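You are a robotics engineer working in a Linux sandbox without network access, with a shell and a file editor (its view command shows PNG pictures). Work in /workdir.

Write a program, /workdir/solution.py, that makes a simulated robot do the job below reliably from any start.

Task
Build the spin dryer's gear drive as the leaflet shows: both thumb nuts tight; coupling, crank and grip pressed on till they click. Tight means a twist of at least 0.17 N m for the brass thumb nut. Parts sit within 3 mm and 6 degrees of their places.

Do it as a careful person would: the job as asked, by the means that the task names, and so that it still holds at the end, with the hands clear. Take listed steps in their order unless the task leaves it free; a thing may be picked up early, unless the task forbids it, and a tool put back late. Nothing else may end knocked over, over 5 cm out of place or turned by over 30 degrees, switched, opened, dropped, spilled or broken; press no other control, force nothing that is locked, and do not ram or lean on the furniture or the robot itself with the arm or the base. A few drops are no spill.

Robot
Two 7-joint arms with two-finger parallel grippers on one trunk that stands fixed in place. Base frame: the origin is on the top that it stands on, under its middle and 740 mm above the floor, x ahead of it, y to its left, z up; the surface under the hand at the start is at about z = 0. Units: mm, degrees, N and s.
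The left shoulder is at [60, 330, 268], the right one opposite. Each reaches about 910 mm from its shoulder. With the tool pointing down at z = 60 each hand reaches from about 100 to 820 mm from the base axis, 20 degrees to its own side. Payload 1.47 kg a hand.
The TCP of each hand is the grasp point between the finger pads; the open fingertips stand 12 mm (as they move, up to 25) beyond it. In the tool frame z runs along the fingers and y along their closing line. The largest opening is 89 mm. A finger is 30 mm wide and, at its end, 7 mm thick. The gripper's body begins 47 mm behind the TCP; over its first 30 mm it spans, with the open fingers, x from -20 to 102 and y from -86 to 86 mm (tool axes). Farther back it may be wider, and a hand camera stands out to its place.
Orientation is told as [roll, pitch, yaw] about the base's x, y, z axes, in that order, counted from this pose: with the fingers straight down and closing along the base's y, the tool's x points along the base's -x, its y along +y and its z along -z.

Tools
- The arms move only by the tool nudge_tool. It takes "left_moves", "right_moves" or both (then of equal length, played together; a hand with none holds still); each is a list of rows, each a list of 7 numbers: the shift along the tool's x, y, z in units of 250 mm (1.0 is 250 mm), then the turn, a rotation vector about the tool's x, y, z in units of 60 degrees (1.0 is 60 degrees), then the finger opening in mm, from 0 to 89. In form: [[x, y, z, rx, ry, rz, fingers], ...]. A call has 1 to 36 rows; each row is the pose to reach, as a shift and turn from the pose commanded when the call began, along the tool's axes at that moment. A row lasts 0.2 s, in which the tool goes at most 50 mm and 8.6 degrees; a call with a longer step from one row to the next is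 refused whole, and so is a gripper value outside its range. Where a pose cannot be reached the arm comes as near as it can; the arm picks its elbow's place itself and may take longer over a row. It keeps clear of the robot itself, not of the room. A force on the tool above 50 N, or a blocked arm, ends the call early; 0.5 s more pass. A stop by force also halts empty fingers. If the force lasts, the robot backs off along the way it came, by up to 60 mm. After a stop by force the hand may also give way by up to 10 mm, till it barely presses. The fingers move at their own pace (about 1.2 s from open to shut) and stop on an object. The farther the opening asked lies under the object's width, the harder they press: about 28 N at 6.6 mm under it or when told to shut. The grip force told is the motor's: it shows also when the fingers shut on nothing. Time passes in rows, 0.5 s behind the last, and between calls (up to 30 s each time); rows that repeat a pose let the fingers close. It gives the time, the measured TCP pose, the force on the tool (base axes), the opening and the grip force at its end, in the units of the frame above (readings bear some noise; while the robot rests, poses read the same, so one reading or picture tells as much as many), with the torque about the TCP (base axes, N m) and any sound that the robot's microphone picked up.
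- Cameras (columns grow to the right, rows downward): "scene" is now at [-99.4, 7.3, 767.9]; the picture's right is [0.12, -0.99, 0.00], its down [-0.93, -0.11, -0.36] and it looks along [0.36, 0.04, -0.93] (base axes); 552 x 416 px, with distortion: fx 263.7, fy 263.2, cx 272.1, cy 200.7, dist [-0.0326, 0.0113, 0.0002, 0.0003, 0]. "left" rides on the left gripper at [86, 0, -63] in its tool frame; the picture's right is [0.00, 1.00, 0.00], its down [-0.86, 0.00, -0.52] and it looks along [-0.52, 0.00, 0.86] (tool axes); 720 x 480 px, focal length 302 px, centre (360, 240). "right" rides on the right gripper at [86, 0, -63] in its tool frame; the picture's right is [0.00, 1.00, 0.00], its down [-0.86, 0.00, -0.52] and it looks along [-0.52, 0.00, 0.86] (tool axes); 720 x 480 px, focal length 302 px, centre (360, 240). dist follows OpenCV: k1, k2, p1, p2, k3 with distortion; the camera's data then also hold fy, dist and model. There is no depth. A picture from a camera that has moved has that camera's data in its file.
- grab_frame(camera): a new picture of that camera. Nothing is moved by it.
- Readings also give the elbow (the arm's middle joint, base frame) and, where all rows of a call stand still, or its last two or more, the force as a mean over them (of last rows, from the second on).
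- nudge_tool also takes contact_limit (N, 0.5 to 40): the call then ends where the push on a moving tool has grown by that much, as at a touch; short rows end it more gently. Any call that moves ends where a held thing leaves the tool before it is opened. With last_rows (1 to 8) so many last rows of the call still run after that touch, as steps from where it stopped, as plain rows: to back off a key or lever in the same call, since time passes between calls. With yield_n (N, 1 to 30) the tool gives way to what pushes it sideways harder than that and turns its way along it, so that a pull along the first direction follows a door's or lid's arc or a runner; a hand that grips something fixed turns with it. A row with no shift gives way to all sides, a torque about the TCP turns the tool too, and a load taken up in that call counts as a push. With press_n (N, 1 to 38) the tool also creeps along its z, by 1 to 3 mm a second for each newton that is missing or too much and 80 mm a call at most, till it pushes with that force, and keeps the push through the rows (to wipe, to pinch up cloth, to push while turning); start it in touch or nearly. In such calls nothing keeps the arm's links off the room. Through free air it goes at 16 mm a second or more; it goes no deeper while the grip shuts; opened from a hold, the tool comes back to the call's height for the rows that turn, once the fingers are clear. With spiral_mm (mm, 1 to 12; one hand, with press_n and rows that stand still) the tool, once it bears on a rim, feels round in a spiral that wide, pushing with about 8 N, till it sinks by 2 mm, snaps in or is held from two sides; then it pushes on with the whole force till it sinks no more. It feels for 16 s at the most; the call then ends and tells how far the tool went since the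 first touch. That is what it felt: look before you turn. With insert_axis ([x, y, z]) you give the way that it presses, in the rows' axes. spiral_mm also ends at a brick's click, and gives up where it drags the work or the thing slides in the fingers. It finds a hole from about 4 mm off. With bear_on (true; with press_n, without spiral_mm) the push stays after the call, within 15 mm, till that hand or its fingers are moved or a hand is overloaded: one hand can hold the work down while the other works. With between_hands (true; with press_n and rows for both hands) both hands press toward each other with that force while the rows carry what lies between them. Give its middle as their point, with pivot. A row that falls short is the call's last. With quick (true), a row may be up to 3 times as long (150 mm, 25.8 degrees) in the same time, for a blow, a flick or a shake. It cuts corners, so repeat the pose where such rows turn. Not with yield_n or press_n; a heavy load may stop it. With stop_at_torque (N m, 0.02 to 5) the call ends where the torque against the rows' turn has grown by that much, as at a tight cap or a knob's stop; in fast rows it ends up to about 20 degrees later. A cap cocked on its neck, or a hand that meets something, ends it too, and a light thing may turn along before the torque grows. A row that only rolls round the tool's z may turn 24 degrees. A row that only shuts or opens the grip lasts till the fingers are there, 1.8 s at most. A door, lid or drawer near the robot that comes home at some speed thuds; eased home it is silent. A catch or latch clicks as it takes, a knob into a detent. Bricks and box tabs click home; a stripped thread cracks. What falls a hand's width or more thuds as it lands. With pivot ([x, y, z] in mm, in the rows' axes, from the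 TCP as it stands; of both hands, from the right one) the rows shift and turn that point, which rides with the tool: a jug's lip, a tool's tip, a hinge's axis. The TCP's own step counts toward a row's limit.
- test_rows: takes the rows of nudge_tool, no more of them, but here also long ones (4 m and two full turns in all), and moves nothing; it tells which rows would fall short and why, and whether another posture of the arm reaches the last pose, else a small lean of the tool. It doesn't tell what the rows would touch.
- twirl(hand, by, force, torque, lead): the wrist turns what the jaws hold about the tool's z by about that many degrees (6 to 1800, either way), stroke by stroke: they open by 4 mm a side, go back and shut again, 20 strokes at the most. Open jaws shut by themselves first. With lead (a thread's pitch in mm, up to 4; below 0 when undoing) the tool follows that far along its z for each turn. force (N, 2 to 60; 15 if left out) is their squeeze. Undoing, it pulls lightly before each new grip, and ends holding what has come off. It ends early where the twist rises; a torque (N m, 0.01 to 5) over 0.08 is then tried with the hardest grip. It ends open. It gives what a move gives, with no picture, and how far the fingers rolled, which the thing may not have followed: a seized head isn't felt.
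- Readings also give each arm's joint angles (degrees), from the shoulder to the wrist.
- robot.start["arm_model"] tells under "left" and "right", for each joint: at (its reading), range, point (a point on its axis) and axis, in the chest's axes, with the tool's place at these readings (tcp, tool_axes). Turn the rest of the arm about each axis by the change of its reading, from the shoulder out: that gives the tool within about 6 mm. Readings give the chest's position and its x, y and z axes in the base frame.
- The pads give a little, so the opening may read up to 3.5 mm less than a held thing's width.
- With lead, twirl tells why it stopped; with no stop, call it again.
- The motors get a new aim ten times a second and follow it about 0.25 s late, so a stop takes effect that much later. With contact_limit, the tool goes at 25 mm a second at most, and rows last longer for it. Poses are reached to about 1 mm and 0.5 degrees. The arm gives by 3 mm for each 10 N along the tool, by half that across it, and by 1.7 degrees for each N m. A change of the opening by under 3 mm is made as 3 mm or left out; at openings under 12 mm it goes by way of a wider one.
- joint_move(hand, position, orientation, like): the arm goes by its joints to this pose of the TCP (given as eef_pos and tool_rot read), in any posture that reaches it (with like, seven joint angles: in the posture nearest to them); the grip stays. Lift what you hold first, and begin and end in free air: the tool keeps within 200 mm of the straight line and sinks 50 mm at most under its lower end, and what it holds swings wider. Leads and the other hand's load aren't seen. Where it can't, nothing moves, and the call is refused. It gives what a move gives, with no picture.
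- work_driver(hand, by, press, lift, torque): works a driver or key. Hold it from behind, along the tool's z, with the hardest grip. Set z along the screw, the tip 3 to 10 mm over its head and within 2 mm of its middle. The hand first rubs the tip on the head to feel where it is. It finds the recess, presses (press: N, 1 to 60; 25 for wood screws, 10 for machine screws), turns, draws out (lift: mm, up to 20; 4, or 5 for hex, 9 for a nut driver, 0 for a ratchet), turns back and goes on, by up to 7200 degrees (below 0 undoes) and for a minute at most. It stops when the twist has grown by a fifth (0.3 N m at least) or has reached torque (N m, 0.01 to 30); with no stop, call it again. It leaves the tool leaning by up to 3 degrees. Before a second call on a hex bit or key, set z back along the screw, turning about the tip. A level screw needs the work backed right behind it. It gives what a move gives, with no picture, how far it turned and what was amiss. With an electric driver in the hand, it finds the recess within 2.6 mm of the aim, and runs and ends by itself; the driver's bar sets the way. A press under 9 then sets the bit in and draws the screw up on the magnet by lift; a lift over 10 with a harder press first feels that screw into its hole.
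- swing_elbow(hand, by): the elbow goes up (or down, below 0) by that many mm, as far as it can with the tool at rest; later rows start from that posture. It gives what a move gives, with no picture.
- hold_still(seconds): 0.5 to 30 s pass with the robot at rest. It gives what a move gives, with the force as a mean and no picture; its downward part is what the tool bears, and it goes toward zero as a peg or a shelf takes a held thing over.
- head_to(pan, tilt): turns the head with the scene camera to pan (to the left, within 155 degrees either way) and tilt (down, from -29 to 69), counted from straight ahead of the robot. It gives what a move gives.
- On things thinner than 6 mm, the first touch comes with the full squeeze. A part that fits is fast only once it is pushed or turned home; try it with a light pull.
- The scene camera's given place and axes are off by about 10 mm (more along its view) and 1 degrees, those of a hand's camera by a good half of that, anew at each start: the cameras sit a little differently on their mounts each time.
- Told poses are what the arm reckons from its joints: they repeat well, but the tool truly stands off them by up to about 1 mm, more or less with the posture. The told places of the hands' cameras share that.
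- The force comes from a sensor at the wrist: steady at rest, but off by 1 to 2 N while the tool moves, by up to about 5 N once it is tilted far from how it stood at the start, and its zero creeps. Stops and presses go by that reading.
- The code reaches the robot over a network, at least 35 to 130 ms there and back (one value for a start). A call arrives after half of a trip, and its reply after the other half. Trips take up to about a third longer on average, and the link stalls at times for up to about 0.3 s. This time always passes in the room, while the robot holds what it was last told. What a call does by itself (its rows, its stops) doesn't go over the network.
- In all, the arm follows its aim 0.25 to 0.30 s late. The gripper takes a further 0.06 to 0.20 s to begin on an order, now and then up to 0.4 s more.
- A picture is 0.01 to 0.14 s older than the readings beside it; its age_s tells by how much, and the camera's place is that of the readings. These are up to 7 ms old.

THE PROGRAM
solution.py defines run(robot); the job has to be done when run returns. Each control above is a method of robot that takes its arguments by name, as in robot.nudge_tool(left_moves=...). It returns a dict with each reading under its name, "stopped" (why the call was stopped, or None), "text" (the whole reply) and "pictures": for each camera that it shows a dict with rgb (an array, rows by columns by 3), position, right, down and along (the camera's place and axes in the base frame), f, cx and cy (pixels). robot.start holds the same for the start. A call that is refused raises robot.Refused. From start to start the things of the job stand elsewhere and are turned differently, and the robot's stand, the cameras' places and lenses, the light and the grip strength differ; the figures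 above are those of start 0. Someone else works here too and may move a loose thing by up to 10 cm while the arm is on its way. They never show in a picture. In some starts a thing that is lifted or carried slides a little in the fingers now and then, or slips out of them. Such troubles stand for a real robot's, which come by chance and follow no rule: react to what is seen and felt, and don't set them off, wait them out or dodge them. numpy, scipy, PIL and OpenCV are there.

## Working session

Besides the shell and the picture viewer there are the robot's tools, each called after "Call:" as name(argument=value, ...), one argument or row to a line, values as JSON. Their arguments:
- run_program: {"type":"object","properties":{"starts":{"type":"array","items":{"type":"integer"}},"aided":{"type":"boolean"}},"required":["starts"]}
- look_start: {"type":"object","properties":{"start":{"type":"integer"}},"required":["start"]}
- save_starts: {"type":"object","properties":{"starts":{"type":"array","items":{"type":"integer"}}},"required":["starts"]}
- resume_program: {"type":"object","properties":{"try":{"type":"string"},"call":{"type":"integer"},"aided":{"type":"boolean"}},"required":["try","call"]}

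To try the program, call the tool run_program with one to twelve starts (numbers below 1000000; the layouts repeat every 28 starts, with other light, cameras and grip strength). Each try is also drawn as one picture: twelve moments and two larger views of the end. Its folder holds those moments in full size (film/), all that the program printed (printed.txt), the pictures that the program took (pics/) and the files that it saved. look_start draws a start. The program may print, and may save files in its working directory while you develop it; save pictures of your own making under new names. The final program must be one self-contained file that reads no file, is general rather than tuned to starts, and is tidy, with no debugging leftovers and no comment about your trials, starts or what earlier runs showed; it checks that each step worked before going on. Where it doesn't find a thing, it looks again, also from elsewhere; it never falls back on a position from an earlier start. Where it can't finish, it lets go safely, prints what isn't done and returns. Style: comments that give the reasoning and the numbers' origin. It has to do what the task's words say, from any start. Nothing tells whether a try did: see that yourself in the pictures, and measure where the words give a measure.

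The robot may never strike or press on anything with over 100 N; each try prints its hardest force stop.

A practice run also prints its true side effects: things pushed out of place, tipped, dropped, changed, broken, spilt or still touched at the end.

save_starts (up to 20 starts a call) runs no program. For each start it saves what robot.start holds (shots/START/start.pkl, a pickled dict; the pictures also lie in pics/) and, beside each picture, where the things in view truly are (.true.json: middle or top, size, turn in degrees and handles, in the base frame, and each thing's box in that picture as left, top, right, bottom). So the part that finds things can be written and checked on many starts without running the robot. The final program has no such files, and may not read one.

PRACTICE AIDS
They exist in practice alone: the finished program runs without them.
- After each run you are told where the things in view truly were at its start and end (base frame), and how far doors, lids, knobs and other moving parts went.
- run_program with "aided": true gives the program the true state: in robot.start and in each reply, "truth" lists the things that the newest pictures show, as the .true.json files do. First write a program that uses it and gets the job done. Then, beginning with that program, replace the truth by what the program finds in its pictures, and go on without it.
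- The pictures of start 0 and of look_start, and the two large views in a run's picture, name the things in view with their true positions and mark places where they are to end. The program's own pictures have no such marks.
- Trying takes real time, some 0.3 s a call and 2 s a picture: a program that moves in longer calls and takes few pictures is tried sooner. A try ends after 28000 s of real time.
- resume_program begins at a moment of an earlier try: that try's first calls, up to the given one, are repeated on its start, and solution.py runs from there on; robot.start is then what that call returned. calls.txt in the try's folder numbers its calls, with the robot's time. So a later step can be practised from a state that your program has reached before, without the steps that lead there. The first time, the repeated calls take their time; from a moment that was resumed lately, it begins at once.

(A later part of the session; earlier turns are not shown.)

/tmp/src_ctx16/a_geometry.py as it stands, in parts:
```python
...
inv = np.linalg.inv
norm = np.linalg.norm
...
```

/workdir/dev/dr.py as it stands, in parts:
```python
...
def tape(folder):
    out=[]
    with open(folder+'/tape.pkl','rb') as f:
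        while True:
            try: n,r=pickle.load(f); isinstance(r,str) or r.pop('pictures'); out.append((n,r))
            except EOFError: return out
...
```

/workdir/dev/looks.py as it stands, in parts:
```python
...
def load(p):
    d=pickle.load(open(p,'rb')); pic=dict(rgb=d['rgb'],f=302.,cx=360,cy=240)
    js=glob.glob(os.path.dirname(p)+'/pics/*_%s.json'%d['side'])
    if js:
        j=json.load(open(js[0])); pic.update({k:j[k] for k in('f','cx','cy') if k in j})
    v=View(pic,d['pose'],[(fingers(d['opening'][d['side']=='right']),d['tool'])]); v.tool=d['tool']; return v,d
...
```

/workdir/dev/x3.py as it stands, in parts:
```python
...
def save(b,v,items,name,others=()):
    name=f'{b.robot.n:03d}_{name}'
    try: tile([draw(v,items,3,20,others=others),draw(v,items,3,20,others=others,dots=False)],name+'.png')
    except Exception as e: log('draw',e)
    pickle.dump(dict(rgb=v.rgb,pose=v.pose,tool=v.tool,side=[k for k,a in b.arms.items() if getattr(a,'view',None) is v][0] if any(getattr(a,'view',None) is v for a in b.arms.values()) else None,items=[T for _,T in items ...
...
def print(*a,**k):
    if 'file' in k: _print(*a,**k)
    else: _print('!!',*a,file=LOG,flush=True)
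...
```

```bash
cd /workdir && cat src/g_search.py; cat dev/x_common.py; cat dev/state.py
```

```text
# ---------------------------------------------------------------------------------------------
# Looking round
# ---------------------------------------------------------------------------------------------

class Lookout(Bench):
    SURE = 0.27  # the least score of a sighting that counts
    THERE = 0.33  # the least share of its edges by which a thing is known again from close by

    def __init__(self, robot):
        super().__init__(robot)
        balls = [arm_balls(side, arm.joints, self.hand(arm)) for side, arm in self.arms.items()]
        self.first_balls = np.vstack([b[0][0] for b in balls]), np.concatenate([b[1] for b in balls])
        self.surveyed = False
        self.unscouted = np.ones_like(self.room.height)  # falls for each cell that has been looked at for free room
        self.range = 130  # how far from its last places a part is expected; it grows while searches fail
        self.mirages = []  # (key, place) of sightings that a close look did not bear out

    def robot_mask(self, view, arm=None):
        """The pixels that the robot takes up in a picture of that arm's camera, or the scene's."""
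        mask = np.uint8(view.cover(view.hiding + STAND))
        for one in self.arms.values():
            middles, radii = arm_balls(one.side, one.joints, self.hand(one))
            depths = (middles[0] - view.eye) @ view.pose[:3, 2]
            for pixel, r, depth in list(zip(view.project(middles[0]), radii, depths))[:WRIST.start if one is arm else None]:
                if depth > 1.2 * r and np.abs(pixel).max() < 3000:
                    cv2.circle(mask, tuple(map(int, pixel)), int(1.1 * r * view.f[0] / depth), 1, -1)
        return mask > 0

    def study(self, arm, picture=None):
        """A hand camera's picture, with the free room and the tints worked out."""
        view = arm.look(picture)
        view.blind = self.robot_mask(view, arm)
        self.room.find_top(view)
        self.room.learn(view)
        self.chart()
        view.tints = tints(view)
        return view

    def scan_scene(self, picture=None):
        picture = picture or self.robot.grab_frame(camera="scene")["pictures"]["scene"]
        view = View(picture, told_pose(picture))
        view.blind = self.robot_mask(view)
        self.room.find_top(view)
        self.room.learn(view)
        self.chart()

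    def chart(self):
        if not self.surveyed:  # later, slanting views would only blur the outline
            self.room.outline(self.first_balls)
        self.room.chart(self.things() + STAND)

    def spot(self, view, parts):
        """(score, key, pose) of what a picture shows of these parts, apart from the other things."""
        others = self.things(but=parts)
        if any(p.key == "bridge" for p in parts):
            others = [thing for thing in others if thing[0] is not REST]

        def where(point):
            return self.room.inside(self.room.edges, point) > -10 and norm(point - view.eye) < 680

        return [(score, key, T) for key, odds in {p.key: 0.9 if p.fallen else 0.75 for p in parts}.items()
                for score, T in sightings(view, key, view.blind, where, odds)
                if score > self.SURE and not overlaps(KINDS[key].body, T, others)]

    def assign(self, seen, parts):
        """Give each of these parts its best sighting at a place of its own; return those that have none."""
        taken, left = [], list(parts)
        # The crank's hub by itself looks much like the spacer, so a larger thing counts for more.
        for _, key, T in sorted(seen, key=lambda one: -one[0] * KINDS[one[1]].body.radius ** 0.25):
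            alike = [p for p in left if p.key == key]
            if alike and not overlaps(KINDS[key].body, T, taken):
                part = min(alike, key=lambda p: 0 if p.last_place is None else norm(p.last_place - T[:3, 3]))
                self.settle(part, T)
                taken.append((part.body, T))
                left.remove(part)
        return left

    def settle(self, part, T):
        either_way_up = part.key in ("spacer", "bridge")
        part.pose = part.body.flipped(T, 0) if either_way_up and tilt(T) > 100 else T
        if part.key == "bridge" and part.lay is None and T[2, 3] > 10:
            self.rest = [(REST, shift(z=-T[2, 3]) @ T)]

    def credit(self, key, T):
        """A sighting counts half where one has been wrong before, and nothing in the leaflet or the bins."""
        if self.surveyed and self.room.distance(carry(T, KINDS[key].body.middle)) < -5:
            return 0
        return 0.5 if any(key == k and norm(T[:3, 3] - at) < 15 for k, at in self.mirages) else 1

    def viewpoints(self):
        """Cells on the top, and tool poses high over them with how well each would show each cell."""
        cells = self.room.cells[::8, ::8].reshape(-1, 3)
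        cells, points = cells[self.room.inside(self.room.edges, cells) > -100] + [0, 0, 10], []
        for side, arm in self.arms.items():
            poses = [shift(*SHOULDER[side][:2]) @ turn(z=a) @ shift(reach, 0, z) @ turn(z=yaw) @ TOOL_DOWN
                     for a in range(-180, 180, 20) for reach in (280, 400, 520, 640) for z in (240, 330)
                     for yaw in range(0, 360, 60)]
            poses = [T for T in poses if self.room.inside(self.room.edges, T[:3, 3]) > 30
                     and self.room.inside(self.room.walls, carry(T, [(0, 0, 0), arm.camera[:3, 3]])).min() > 130]
            for T, q, reached in zip(poses, *postures(side, poses)):
                if reached:
                    x, y, depth = carry(inv(T @ arm.camera), cells).T
                    # The picture spans 1.19 by 0.79 to each side; the fingers fill its lower middle.
                    shown = (abs(x) < 1.05 * depth) & (y > -0.68 * depth) & (y < np.where(abs(x) > 0.75 * depth, 0.6, 0.08) * depth)
                    points.append((arm, T, q, shown * np.clip((640 - norm([x, y, depth], axis=0)) / 200, 0, 1)))
        return cells, points

    def search(self, views=()):
        """Look from one place after another till all missing parts are found."""
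        held = [arm.load[0] for arm in self.arms.values() if arm.load]
        missing = [p for p in [self.base] + self.parts if p.pose is None and p not in held]
        cells, points = self.viewpoints()
        unseen, seen = np.ones(len(cells)), []
        for _ in range(16):
            for part in missing:
                part.pose = None
            for view in views:
                seen += [(score * self.credit(key, T), key, T) for score, key, T in self.spot(view, missing)]
            left = self.assign([one for one in seen if one[0] > self.SURE], missing)
            self.chart()
            if not left:
                self.range = 130
                return
            # A moved or fallen part is near its last place; at first the parts lie round the middle.
            likely = sum(1 / (1 + (norm((cells - at)[:, :2], axis=1) / (self.range if p.trail else 450)) ** 3)
                         for p in left for at in p.trail or [self.room.middle])
            likely *= unseen * (self.room.inside(self.room.edges, cells) > 0)
            arm, shown = self.go_to_look(points, cells, likely)
            unseen *= 1 - 0.9 * shown
            views = [self.study(arm)]
        self.range *= 3
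        raise Trouble("not found: " + ", ".join(p.kind.name for p in left))

    def scout(self):
        """Look at what is still unseen round the parts and the shoulders, for the arms need room there."""
        cells, points = self.viewpoints()
        places = [T[:2, 3] for _, T in self.things()] + [at[:2] for at in SHOULDER.values()]
        near = np.interp(np.min([norm(cells[:, :2] - at, axis=1) for at in places], axis=0), [200, 400], [1, 0])
        for _ in range(4):
            likely = near * self.unscouted[self.room.index(cells)] * (self.room.distance(cells + [0, 0, 220]) < 0)
            if max(point[3] @ likely for point in points) < 8:
                return
            arm, shown = self.go_to_look(points, cells, likely)
            self.unscouted[self.room.index(cells)] *= 1 - 0.9 * shown
            self.study(arm)

    def take_post(self, arm, pose):
        """Go to a place to look from. Half open, the fingers hide the least."""
        self.travel(arm, pose)
        if abs(arm.opening - 50) > 10:
            arm.set_fingers(50)

    def go_to_look(self, points, cells, likely):
        """Take a free hand to the viewpoint that shows the most of the likely cells."""
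        choices = []
        for arm, T, q, shown in sorted(points, key=lambda point: -point[3] @ likely):
            if not arm.load and self.air(arm.side, q, self.hand(arm)).min() > 20:
                eye = (T @ arm.camera)[:3, 3]
                shown = shown * ~np.any([body.hides(eye, cells, 15) for body, _ in STAND], axis=0)
                choices.append((shown @ likely / (1 + np.abs(q - arm.joints)[:6].max() / 300), arm, T, shown))
                if len(choices) == 80:
                    break
        for _, arm, T, shown in sorted(choices, key=lambda choice: -choice[0]):
            try:
                self.take_post(arm, T)
                return arm, shown
            except Trouble:
                continue
        raise Trouble("no hand can get anywhere to look")

    def circle(self, place):
        """Pictures of a place from up to four sides."""
        poses = [shift(*place[:2], z) @ turn(z=yaw) @ shift(-back) @ TOOL_DOWN
                 for yaw in range(0, 360, 30) for z, back in ((170, 50), (240, 20))]
        choices = [(arm, T, q) for side, arm in self.arms.items()
                   for T, q, worth in zip(poses, postures(side, poses)[0], self.rate(side, poses, 50)) if worth > 10]
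        views = []
        while choices and len(views) < 4:
            choices.sort(key=lambda choice: distance(choice[2], choice[0].joints) + choice[1][2, 3])
            arm, T, _ = choices.pop(0)
            try:
                self.take_post(arm, T)
            except Trouble:
                continue
            views.append(self.study(arm))
            choices = [choice for choice in choices if choice[1][:3, 0] @ T[:3, 0] < 0.3]
        if len(views) < 2:
            raise Trouble("there is no room to look from several sides")
        for view in views:  # the leaflet shows the parts' tints too
            view.blind |= self.room.distance(view.at_height(np.indices(view.size).T, 0)) < 0
        self.regard_rest(views)
        return views

    def regard_rest(self, views):
        """Measure the bridge's rest anew if these pictures show it, for a falling part can push it aside."""
        others = [thing for thing in self.things() if thing[0] is not REST]
        for _, T in self.rest:
            fits = [views[0].fit(REST, shift(*offset) @ T, [5, 5, 0, 0, 0, 8], others=others, reach=15, also=views[1:])
                    for offset in [(0, 0, 0), *ring(12, 0, n=6), *ring(24, 0, n=12)]]
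            T = max(fits, key=lambda U: sum(view.support(REST, U, others) for view in views))
            if np.mean([view.match(REST, T, others) for view in views]) > self.THERE:
                self.rest = [(REST, T)]

    def survey(self):
        self.scan_scene(self.robot.start["pictures"]["scene"])
        views = [self.study(arm, self.robot.start["pictures"][side]) for side, arm in self.arms.items()]
        for arm in self.arms.values():
            arm.set_fingers(50)  # narrower fingers hide less, and need less room
        try:
            self.search(views)
        except Trouble:  # a missing part is looked for again when its turn comes
            if self.base.pose is None:
                self.search()
        self.scan_scene()
        self.scout()
        self.surveyed = True
        self.find_sectors()
        self.look_at_base()

    def look_at_base(self):
        """Measure the base from close by; only its pins tell its two ends apart."""
        poses = [shift(*self.base.pose[:2, 3], 150) @ turn(z=yaw) @ shift(x=20) @ TOOL_DOWN
                 for yaw in heading(self.base.pose[:, 0]) + np.array([60, 90, 120, 240, 270, 300])]
        choices = [(worth, side, T) for side, arm in self.arms.items()
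                   for worth, T in zip(self.rate(side, poses, arm.opening), poses)]
        for _, side, T in sorted(choices, key=lambda choice: -choice[0])[:6]:
            try:
                self.travel(self.arms[side], T)
            except Trouble:
                continue
            view, others = self.arms[side].look(), self.things([self.base])
            U = view.fit(BASE, self.base.pose, [5, 5, 0, 0, 0, 3], others=others, reach=15)
            ends = [view.fit(FITTINGS, U @ turn(z=a), [1, 1, 0, 0, 0, 1], others=others) for a in (0, 180)]
            pins = [view.match(PINS, U, others) for U in ends]
            if max(pins) > min(pins) + 0.1:
                self.base.pose = ends[np.argmax(pins)]
                return
        raise Trouble("the base can't be made out")


def overlaps(body, T, things):
    """Whether a body stands where one of these things is."""
    middles = carry(T, [v.mean(0) for v in body.lumps])
    return any(other.distance(carry(inv(U), middles)).min() < 3
               or body.distance(carry(inv(T) @ U, [v.mean(0) for v in other.lumps])).min() < 3 for other, U in things)

# ---- development only
import pickle,time,os
np.set_printoptions(precision=2,suppress=True,linewidth=170)
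NAMES={'red pinion':'pinion','white double gear':'white','black spacer':'spacer','yellow crank gear':'yellow','silver bridge plate':'bridge','brass thumb nut':'nut','green coupling':'coupling','grey crank':'crank','black crank grip':'grip'}
LOG=open('log.txt','w')
def log(*a): print(*a,file=LOG,flush=True)
def _pack(r):
    r=dict(r); r['pictures']={k:{**p,'rgb':cv2.imencode('.png',p['rgb'],[cv2.IMWRITE_PNG_COMPRESSION,1])[1]} for k,p in (r.get('pictures') or {}).items()}; return r
def _unpack(r):
    if isinstance(r,str): return r
    r=dict(r); r['pictures']={k:{**p,'rgb':cv2.imdecode(p['rgb'],1)} for k,p in r['pictures'].items()}; return r
def tape(folder):
    out=[]
    with open(folder+'/tape.pkl','rb') as f:
        while True:
            try: out.append(pickle.load(f))
            except EOFError: return out
class Spy:
    """Logs and records calls; with /workdir/dev/resume.txt ('folder call') the first calls come from that try's tape."""
    def __init__(s,r,old=None):
        s.r=r; s.Refused=r.Refused; s.n=0; s.old=old or []; s.out=open('tape.pkl','wb')
        if old is None and 'arm_model' not in r.start or old is None and r.start['time_s']>0:
            folder,n=open('/workdir/dev/resume.txt').read().split(); s.old=tape('/workdir/runs/'+folder)[:int(n)+1]
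        s.start=_unpack(s.old[0][1]) if s.old else r.start
        s.truth=s.start.get('truth'); pickle.dump(('start',_pack(s.start)),s.out)
    def __getattr__(s,name):
        def call(**kw):
            s.n+=1; f1=lambda v:' '.join('%g'%x for x in np.round(np.ravel(v),1)+0.)
            short=' '.join(f'{k[0]}{len(v)}[{f1(np.array(v[-1])*[250,250,250,60,60,60,1])}]' if k.endswith('_moves') else f'{k}={f1(v) if isinstance(v,list) else v}' for k,v in kw.items() if k not in('like','position','orientation'))
            if s.n<len(s.old):
                if s.old[s.n][0]!=name: log('TAPE MISMATCH',s.n,name,s.old[s.n][0]); raise SystemExit('tape mismatch')
                r=_unpack(s.old[s.n][1])
            else:
                try: r=getattr(s.r,name)(**kw)
                except s.Refused as x: r=str(x)
            pickle.dump((name,r if isinstance(r,str) else _pack(r)),s.out); s.out.flush()
            if isinstance(r,str): log('#%d'%s.n,name,short,kw.get('position'),kw.get('orientation'),'REFUSED',r); raise s.Refused(r)
            if r.get('truth'): s.truth=r['truth']
            h=kw.get('hand') or ('left' if 'left_moves' in kw else 'right')
            if 'time_s' in r:
                extra=[l for l in r['text'].split('\n') if not l.startswith(('time_s','left_','right_','chest','head pan','left joints allow','right joints allow')) and l!=r['stopped']]
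                st=(r['stopped'] or '').replace('the force on the tool changed by as much as was asked','touch').split('; the commanded pose')[0].replace('stopped in ','')
                log('#%d'%s.n,name[:5],short,'| t%.0f'%r['time_s'],f1(r[h+'_eef_pos']),'/',f1(r[h+'_tool_rot']),'F',f1(r[h+'_force']),'Tz',r[h+'_wrist_torque'][2],'w',r[h+'_grip_width'],r[h+'_grip_force'],('q '+f1(np.round(r[h+'_joint angles']))) if name=='joint_move' else '','STOP '+st if st else '',' | '.join(extra)[:500])
            else: log('#%d'%s.n,name[:5],short,r['text'][:300] if name!='grab_frame' else '')
            return r
        return call
# the bench as it was at a saved look
exec(open('/workdir/dev/replay.py').read())
def state(f,n=None):
    ps=sorted(p for p in glob.glob(f'/workdir/runs/{f}/*.pkl') if p.split('/')[-1][0].isdigit() and 'free' not in p)
    num=lambda p:int(p.split('/')[-1].split('_')[0]); p=max((p for p in ps if n is None or num(p)<=n),key=num); d=pickle.load(open(p,'rb')); n=n or num(p)
    L=open(f'/workdir/runs/{f}/log.txt').read().split('\n'); tp=tape('/workdir/runs/'+f)
    first=int([l for l in L[:[l[:4] for l in L].index('TAKE')] if l[0]=='#'][-1].split()[0][1:])
    b=rebuild(f,first); b.surveyed=True; mode=False
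    for q,(k,T,pl) in zip([b.base]+b.parts,d['all']): q.pose=T; q.placed=q.done=pl
    for l in L:
        if l[:1].isupper(): mode=l.startswith(('CIRCLE','SEARCH'))
        if l[:1]=='#' and first<(k:=int(l.split()[0][1:]))<=n and not isinstance(tp[k][1],str):
            r=_unpack(tp[k][1])
            if tp[k][0]!='grab_frame': [a.read(r) for a in b.arms.values()]
            elif mode: (c,pic),=r['pictures'].items(); b.study(b.arms[c],pic)
    b.chart(); b.find_sectors(); return b
```

```bash
cd /workdir && cat > dev/g38.py <<'EOF'
# where the leaflet, the bins or the rest moved in aided tries
import pickle,glob,sys,numpy as np
for f in sys.argv[1:]:
    try: h=open(f+'/tape.pkl','rb')
    except FileNotFoundError: continue
    last=None; n=0; out=[]
    while True:
        try: name,r=pickle.load(h)
        except Exception: break
        if not isinstance(r,str):
            for t in r.get('truth') or []:
                if 'leaflet' in t['name']:
                    c=np.array(t['centre'])
                    if last is not None and np.linalg.norm(c-last[1])>1.5: out.append((last[0],n,(c-last[1]).tolist()))
                    last=n,c
        n+=1
    print(f[5:],out) if out else print('.',end='')
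EOF
ls runs/*/tape.pkl | wc -l; time python dev/g38.py runs/04* runs/05[0-3]*
```

```text
132
....040_start135 [(665, 666, [10.0, -3.0, 0.0]), (731, 732, [6.0, -1.0, 0.0])]
.040_start137 [(234, 235, [7.0, 0.0, 0.0]), (235, 236, [16.0, 2.0, 0.0]), (237, 238, [5.0, 1.0, 0.0])]
...........................................................................................
real	0m15.817s
user	0m1.650s
sys	0m1.888s
```

```bash
cd /workdir && python - <<'EOF'
import json,glob
for f in glob.glob('shots/9/pics/*scene*.true.json')+glob.glob('shots/9/*.true.json'):
    for t in json.load(open(f)):
        if 'leaflet' in str(t): print(t)
EOF
cat dev/replay.py; sed -n 1,75p src/c_vision.py
```

```text
# offline: rebuild the room from a try's pictures (first n calls) 
exec(open('/workdir/dev/dv.py').read())
os.chdir('/tmp'); exec(open('/workdir/dev/x_common.py').read()); os.chdir('/workdir')
def rebuild(folder,n=10**9):
    tp=tape('/workdir/runs/'+folder)[:n]
    class R:
        class Refused(Exception): pass
        start=_unpack(tp[0][1])
    b=Fitter(R); b.scan_scene(R.start['pictures']['scene'])
    for s,a in b.arms.items(): b.room.learn(b.study(a,R.start['pictures'][s]))
    for name,r in tp[1:]:
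        r=_unpack(r)
        if isinstance(r,str): continue
        if name=='grab_frame':
            (c,p),=r['pictures'].items()
            if c=='scene': b.scan_scene(p)
            else: b.room.learn(b.study(b.arms[c],p))
        else:
            for a in b.arms.values(): a.read(r)
    b.chart(); return b
def roommap(b,out='dev/v.png'):
    H=np.max([z*(plan<0) for z,plan in b.room.slabs],axis=0)
    im=cv2.applyColorMap(np.uint8(H*0.9),cv2.COLORMAP_JET)[...,::-1].copy(); im[b.room.inside(b.room.walls,b.room.cells)<0]//=2
    for body,T in b.things()+STAND:
        P=carry(T,body.points); P=P[P[:,2]<330]; im[b.room.index(P)]=255
    Image.fromarray(cv2.resize(im[::-1,::-1],None,fx=2,fy=2,interpolation=0)).save(out)

# ---------------------------------------------------------------------------------------------
# Matching bodies to pictures by their edges
# ---------------------------------------------------------------------------------------------

def told_pose(picture):
    T = shift(*picture["position"])
    T[:3, :3] = Rotation.from_matrix(np.array([picture[k] for k in ("right", "down", "along")]).T).as_matrix()
    return T


class View:
    """One picture, taken from pose."""

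    def __init__(self, picture, pose, hiding=()):
        self.rgb = picture["rgb"]
        self.image = cv2.GaussianBlur(self.rgb.astype(np.float32), (0, 0), 0.6)
        self.pose = pose
        self.eye = self.pose[:3, 3]
        self.f = np.array([picture["f"], picture.get("fy", picture["f"])])
        self.centre = np.array([picture["cx"], picture["cy"]]) - 0.5  # pixel middles are whole
        self.dist = picture.get("dist")
        self.size = np.array(self.rgb.shape[1::-1])
        self.hiding = list(hiding)  # (body, pose) of what the hand itself puts into the picture

    def project(self, points):
        C = (points - self.eye) @ self.pose[:3, :3]
        p = C[..., :2] / np.maximum(C[..., 2:], 1.0)
        if self.dist is not None:
            r2 = np.minimum((p * p).sum(-1, keepdims=True), 2.5)
            p = p * (1 + self.dist[0] * r2 + self.dist[1] * r2 ** 2)
        return p * self.f + self.centre

    def shows(self, pixels, border=3):
        return ((pixels > border) & (pixels < self.size - 1 - border)).all(-1)

    def colours(self, pixels):
        p = pixels.astype(np.float32)
        return cv2.remap(self.image, p[..., 0], p[..., 1], cv2.INTER_LINEAR,
                         borderMode=cv2.BORDER_REPLICATE)

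    def contour(self, body, T, others=(), step=2.0):
        """Points on the body's visible edges, about step pixels apart, with their image normals."""
        starts, ends = [], []
        for k, lump in enumerate(body.solids + body.rims):
            if k < len(body.solids):
                flat = self.project(carry(T, lump)).astype(np.float32)
                lump = lump[cv2.convexHull(flat, returnPoints=False)[:, 0]]
            starts.append(lump)
            ends.append(np.roll(lump, -1, 0))
        A, B = np.vstack(starts), np.vstack(ends)
        along = self.project(carry(T, B)) - self.project(carry(T, A))
        length = norm(along, axis=1) + 1e-9
        run = np.r_[0, np.cumsum(np.minimum(length, 1000))]
        at = np.arange(step / 2, run[-1], step)
        k = np.searchsorted(run, at) - 1
        own = A[k] + (B - A)[k] * ((at - run[k]) / np.diff(run)[k])[:, None]
        normals = (along[:, ::-1] * [1, -1] / length[:, None])[k]
        points = carry(T, own)
        seen = self.shows(self.project(points))
        eye = carry(inv(T), self.eye)
        seen[seen] = ~body.hides(eye, 2 * own[seen] - eye if body.matt else own[seen], -0.12)
        for other, U in self.hiding + list(others):
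            back = inv(U)
            seen[seen] = ~other.hides(carry(back, self.eye), carry(back, points[seen]), 0.7)
        return points[seen], normals[seen]

    def edges(self, pixels, normals, reach):
        """The offset of the strongest near edge along each normal, and its strength from 0 to 1."""
        t = np.arange(-reach - 1, reach + 1.01, 0.5)
        line = pixels[:, None] + t[None, :, None] * normals[:, None]
        sideways = normals[:, None, ::-1] * [-1, 1]
        profile = sum(self.colours(line + s * sideways) for s in (-0.8, 0, 0.8)) / 3
        g = norm(profile[:, 2:] - profile[:, :-2], axis=2)
        t = t[2:-2]
```

```bash
cd /workdir && cat > dev/g39.py <<'EOF'
# the leaflet's shift over a try, from features in the hand cameras' pictures
import sys,glob,json,cv2,numpy as np
from scipy.optimize import least_squares
f=sys.argv[1]; mid=np.array(list(map(float,sys.argv[2:4])))
sift=cv2.SIFT_create(1500); bf=cv2.BFMatcher(); V=[]
for p in sorted(glob.glob(f'runs/{f}/pics/*.png'),key=lambda p:int(p.split('/')[-1].split('_')[0])):
    if 'scene' in p: continue
    j=json.load(open(p[:-3]+'json')); R=np.array([j['right'],j['down'],j['along']]); K=np.array([[j['f'],0,j['cx']],[0,j['f'],j['cy']],[0,0,1]])
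    k,d=sift.detectAndCompute(cv2.imread(p,0),None)
    if d is not None and len(d)>10: V.append((p.split('/')[-1][:-4],K@np.c_[R,-R@j['position']],np.array([q.pt for q in k]),d,np.array(j['position'])))
def match(a,b): 
    m=[x for x,y in bf.knnMatch(a,b,k=2) if x.distance<.75*y.distance]; return [x.queryIdx for x in m],[x.trainIdx for x in m]
def proj(P,X): x=np.c_[X,np.ones(len(X))]@P.T; return x[:,:2]/x[:,2:]
banks=[]
for i,a in enumerate(V[:14]):
    for b in V[:i]:
        if np.linalg.norm(a[4]-b[4])<80: continue
        q,t=match(a[3],b[3])
        if len(q)<10: continue
        X=cv2.triangulatePoints(a[1],b[1],a[2][q].T,b[2][t].T); X=(X[:3]/X[3]).T
        ok=(np.linalg.norm(proj(a[1],X)-a[2][q],axis=1)<5)&(np.linalg.norm(X[:,:2]-mid,axis=1)<260)&(X[:,2]>10)&(X[:,2]<290)
        if ok.sum()>10: banks.append(X[ok])
X=np.vstack(banks); pl=least_squares(lambda p:X[:,0]-p[0]-p[1]*X[:,1]-p[2]*X[:,2],[500,0,0],loss='cauchy',f_scale=4).x; print(len(X),pl)
n=np.array([1,-pl[1],-pl[2]]); refs=[]
for a in V[:14]:
    ray=np.c_[a[2],np.ones(len(a[2]))]@np.linalg.inv(a[1][:,:3]).T; s=(pl[0]-n@a[4])/(ray@n); Y=a[4]+ray*s[:,None]
    ok=(s>0)&(np.linalg.norm(Y[:,:2]-mid,axis=1)<200)&(Y[:,2]>10)&(Y[:,2]<255)
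    if ok.sum()>80: refs.append((Y[ok],a[3][ok]))
out=[]
for a in V:
    P,x=[],[]
    for Y,d in refs: q,t=match(a[3],d); P+=list(Y[t]); x+=list(a[2][q])
    if len(P)<15: continue
    P,x=np.array(P),np.array(x); ok=np.linalg.norm(proj(a[1],P)-x,axis=1)<40
    if ok.sum()<15: continue
    d=least_squares(lambda d:(proj(a[1],P[ok]+[*d,0])-x[ok]).ravel(),[0,0],loss='soft_l1').x
    out.append(f'{a[0][:-3]}:{d[0]:.0f},{d[1]:.0f}')
print(' '.join(out))
EOF
python dev/g39.py 054_start233 599 -296; python dev/g39.py 054_start230 561 28
```

```text
209 [ 4.07231400e+02 -2.67674819e-01  5.89388699e-01]
000_l:0,0 000_ri:0,0 006_l:1,0 009_l:-0,-0 011_ri:0,-0 021_ri:0,0 024_l:0,0 026_ri:0,-0 037_ri:-0,-0 107_ri:-2,-11 134_ri:2,-9 142_ri:-0,-10 147_l:2,-4 161_l:-3,4 166_ri:-4,-8 170_ri:5,9 177_l:-3,2 179_l:1,0 182_l:-1,1 202_l:-0,8 226_l:0,-3 231_ri:-17,9 251_ri:-6,14 253_ri:-9,-1 259_l:0,-3 264_l:0,0 273_ri:-2,11 275_ri:7,-4 277_ri:-5,-6 279_ri:-0,1 280_ri:-0,1 286_l:-3,-0 288_l:-1,-2 291_l:-1,-1 338_ri:-13,-2 358_ri:-12,-2 364_ri:-10,-3 432_l:-8,-7 436_ri:-0,-19 451_ri:-13,-19 456_ri:-11,-15 459_ri:-12,-15 462_ri:-12,-21 521_ri:-10,-16 646_ri:-10,-31 650_ri:-9,-26 682_l:-10,-9 685_l:-8,-11 688_l:-4,-12 732_ri:-24,-6 752_ri:-26,-4
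1125 [ 4.67163084e+02 -3.68471558e-01  6.09163019e-01]
000_l:0,0 000_ri:1,0 006_l:-0,0 008_l:0,0 019_l:0,0 022_ri:-0,-0 038_l:-0,-0 041_l:0,-0 046_ri:-0,0 050_l:-0,-0 057_ri:10,-10 063_ri:8,-10 114_l:-2,-0 131_l:-6,-2 142_l:-1,0 157_l:-5,-9 163_l:-4,-8 196_ri:-4,-11 199_ri:9,-19 242_ri:-3,-12 249_ri:-3,-12 281_ri:10,-13 284_ri:9,-13 321_ri:15,-12 395_l:-5,-0 408_l:-2,-1 426_l:3,-8 430_l:3,-7 441_ri:9,-11 443_ri:10,-8 447_ri:9,-9 472_l:-3,1 487_l:-3,-6 490_l:3,-5 492_l:2,0 494_l:-3,1 505_l:0,1 522_l:11,2 528_l:5,-2 530_l:5,2 615_ri:18,3 618_ri:14,6 679_ri:16,4 700_ri:17,6 703_ri:9,-13 717_ri:9,-13 726_ri:9,-13 734_ri:9,-13
```

```bash
cd /workdir && cat > dev/g40.py <<'EOF'
import sys,glob,json,numpy as np
from PIL import Image,ImageDraw
f,a,b=sys.argv[1],int(sys.argv[2]),int(sys.argv[3])
ps=sorted(glob.glob(f'runs/{f}/pics/*.png'),key=lambda p:int(p.split('/')[-1].split('_')[0]))[3:]
calls=[l.split() for l in open(f'runs/{f}/calls.txt')]; grabs=[c for c in calls if c[3]=='grab_frame']; ims=[]
for p,g in zip(ps,grabs):
    n=int(p.split('/')[-1].split('_')[0])
    if a<=n<=b:
        j=json.load(open(p[:-3]+'json')); r,d,al=(np.array(j[k]) for k in('right','down','along'))
        x=-.856*d-.517*al; z=-.517*d+.856*al; tcp=np.array(j['position'])-86*x+63*z
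        print(p.split('/')[-1],'call',g[0],g[1],'tcp',tcp.round(),'z',z.round(2),'x',x.round(2)); im=Image.open(p).resize((360,240)); ImageDraw.Draw(im).text((3,3),p.split('/')[-1],fill='red'); ims.append(im)
W=Image.new('RGB',(1440,240*((len(ims)+3)//4)))
for k,im in enumerate(ims): W.paste(im,(k%4*360,k//4*240))
W.save('/tmp/a.png')
EOF
python dev/g40.py 054_start233 286 345; cp /tmp/a.png /tmp/b.png; python dev/g40.py 054_start230 490 530
```

```text
286_left.png call 248 476.7 tcp [394. -90.  96.] z [ 0.89 -0.03 -0.45] x [ 0.45 -0.01  0.89]
288_left.png call 250 482.5 tcp [439. -90.  27.] z [ 0.89 -0.03 -0.45] x [ 0.45 -0.02  0.89]
291_left.png call 253 487.0 tcp [438. -91.  27.] z [ 0.89 -0.03 -0.46] x [ 0.46 -0.03  0.89]
308_left.png call 269 509.9 tcp [292. -54.  78.] z [-0.75 -0.19 -0.64] x [ 0.62  0.15 -0.77]
316_right.png call 277 525.2 tcp [271. -61. 136.] z [ 0.  0. -1.] x [-0.31  0.95  0.  ]
319_right.png call 279 531.5 tcp [269. -59.  56.] z [ 0.  0. -1.] x [-0.31  0.95  0.  ]
322_right.png call 282 536.3 tcp [270. -60.  55.] z [-0.   -0.01 -1.  ] x [-0.3   0.95 -0.  ]
332_right.png call 292 550.2 tcp [ 301. -242.  107.] z [-0.01 -0.01 -1.  ] x [ 0.12  0.99 -0.01]
338_right.png call 297 559.6 tcp [ 300. -243.  158.] z [-0.  0. -1.] x [0.12 0.99 0.  ]
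341_right.png call 300 564.0 tcp [ 346. -511.  120.] z [ 0.  0. -1.] x [-0.12  0.99  0.  ]
343_right.png call 302 573.5 tcp [ 345. -507.   41.] z [-0.  0. -1.] x [-0.13  0.99  0.  ]
490_left.png call 442 855.4 tcp [346. 132. 170.] z [ 0.    0.01 -1.  ] x [0.87 0.5  0.  ]
492_left.png call 444 858.2 tcp [276. 149. 171.] z [ 0.  0. -1.] x [-0.5   0.86  0.  ]
494_left.png call 446 864.2 tcp [259.  79. 171.] z [ 0.  0. -1.] x [-0.87 -0.5  -0.  ]
498_left.png call 450 878.5 tcp [436. 466. 331.] z [-0.  0. -1.] x [-0.17 -0.99 -0.  ]
505_left.png call 456 889.2 tcp [377. 171. 105.] z [ 0.35  0.54 -0.76] x [-0.44 -0.63 -0.64]
507_left.png call 458 893.9 tcp [393. 191.  30.] z [ 0.36  0.54 -0.76] x [-0.44 -0.62 -0.64]
510_left.png call 461 896.5 tcp [393. 193.  29.] z [ 0.36  0.54 -0.76] x [-0.44 -0.62 -0.65]
522_left.png call 473 913.3 tcp [320. 135.  50.] z [ 0.52  0.36 -0.77] x [-0.63 -0.45 -0.64]
528_left.png call 479 922.6 tcp [354. 116. 171.] z [ 0. -0. -1.] x [ 0. -1.  0.]
530_left.png call 481 925.4 tcp [302. 167. 171.] z [ 0. -0. -1.] x [-1. -0. -0.]
```

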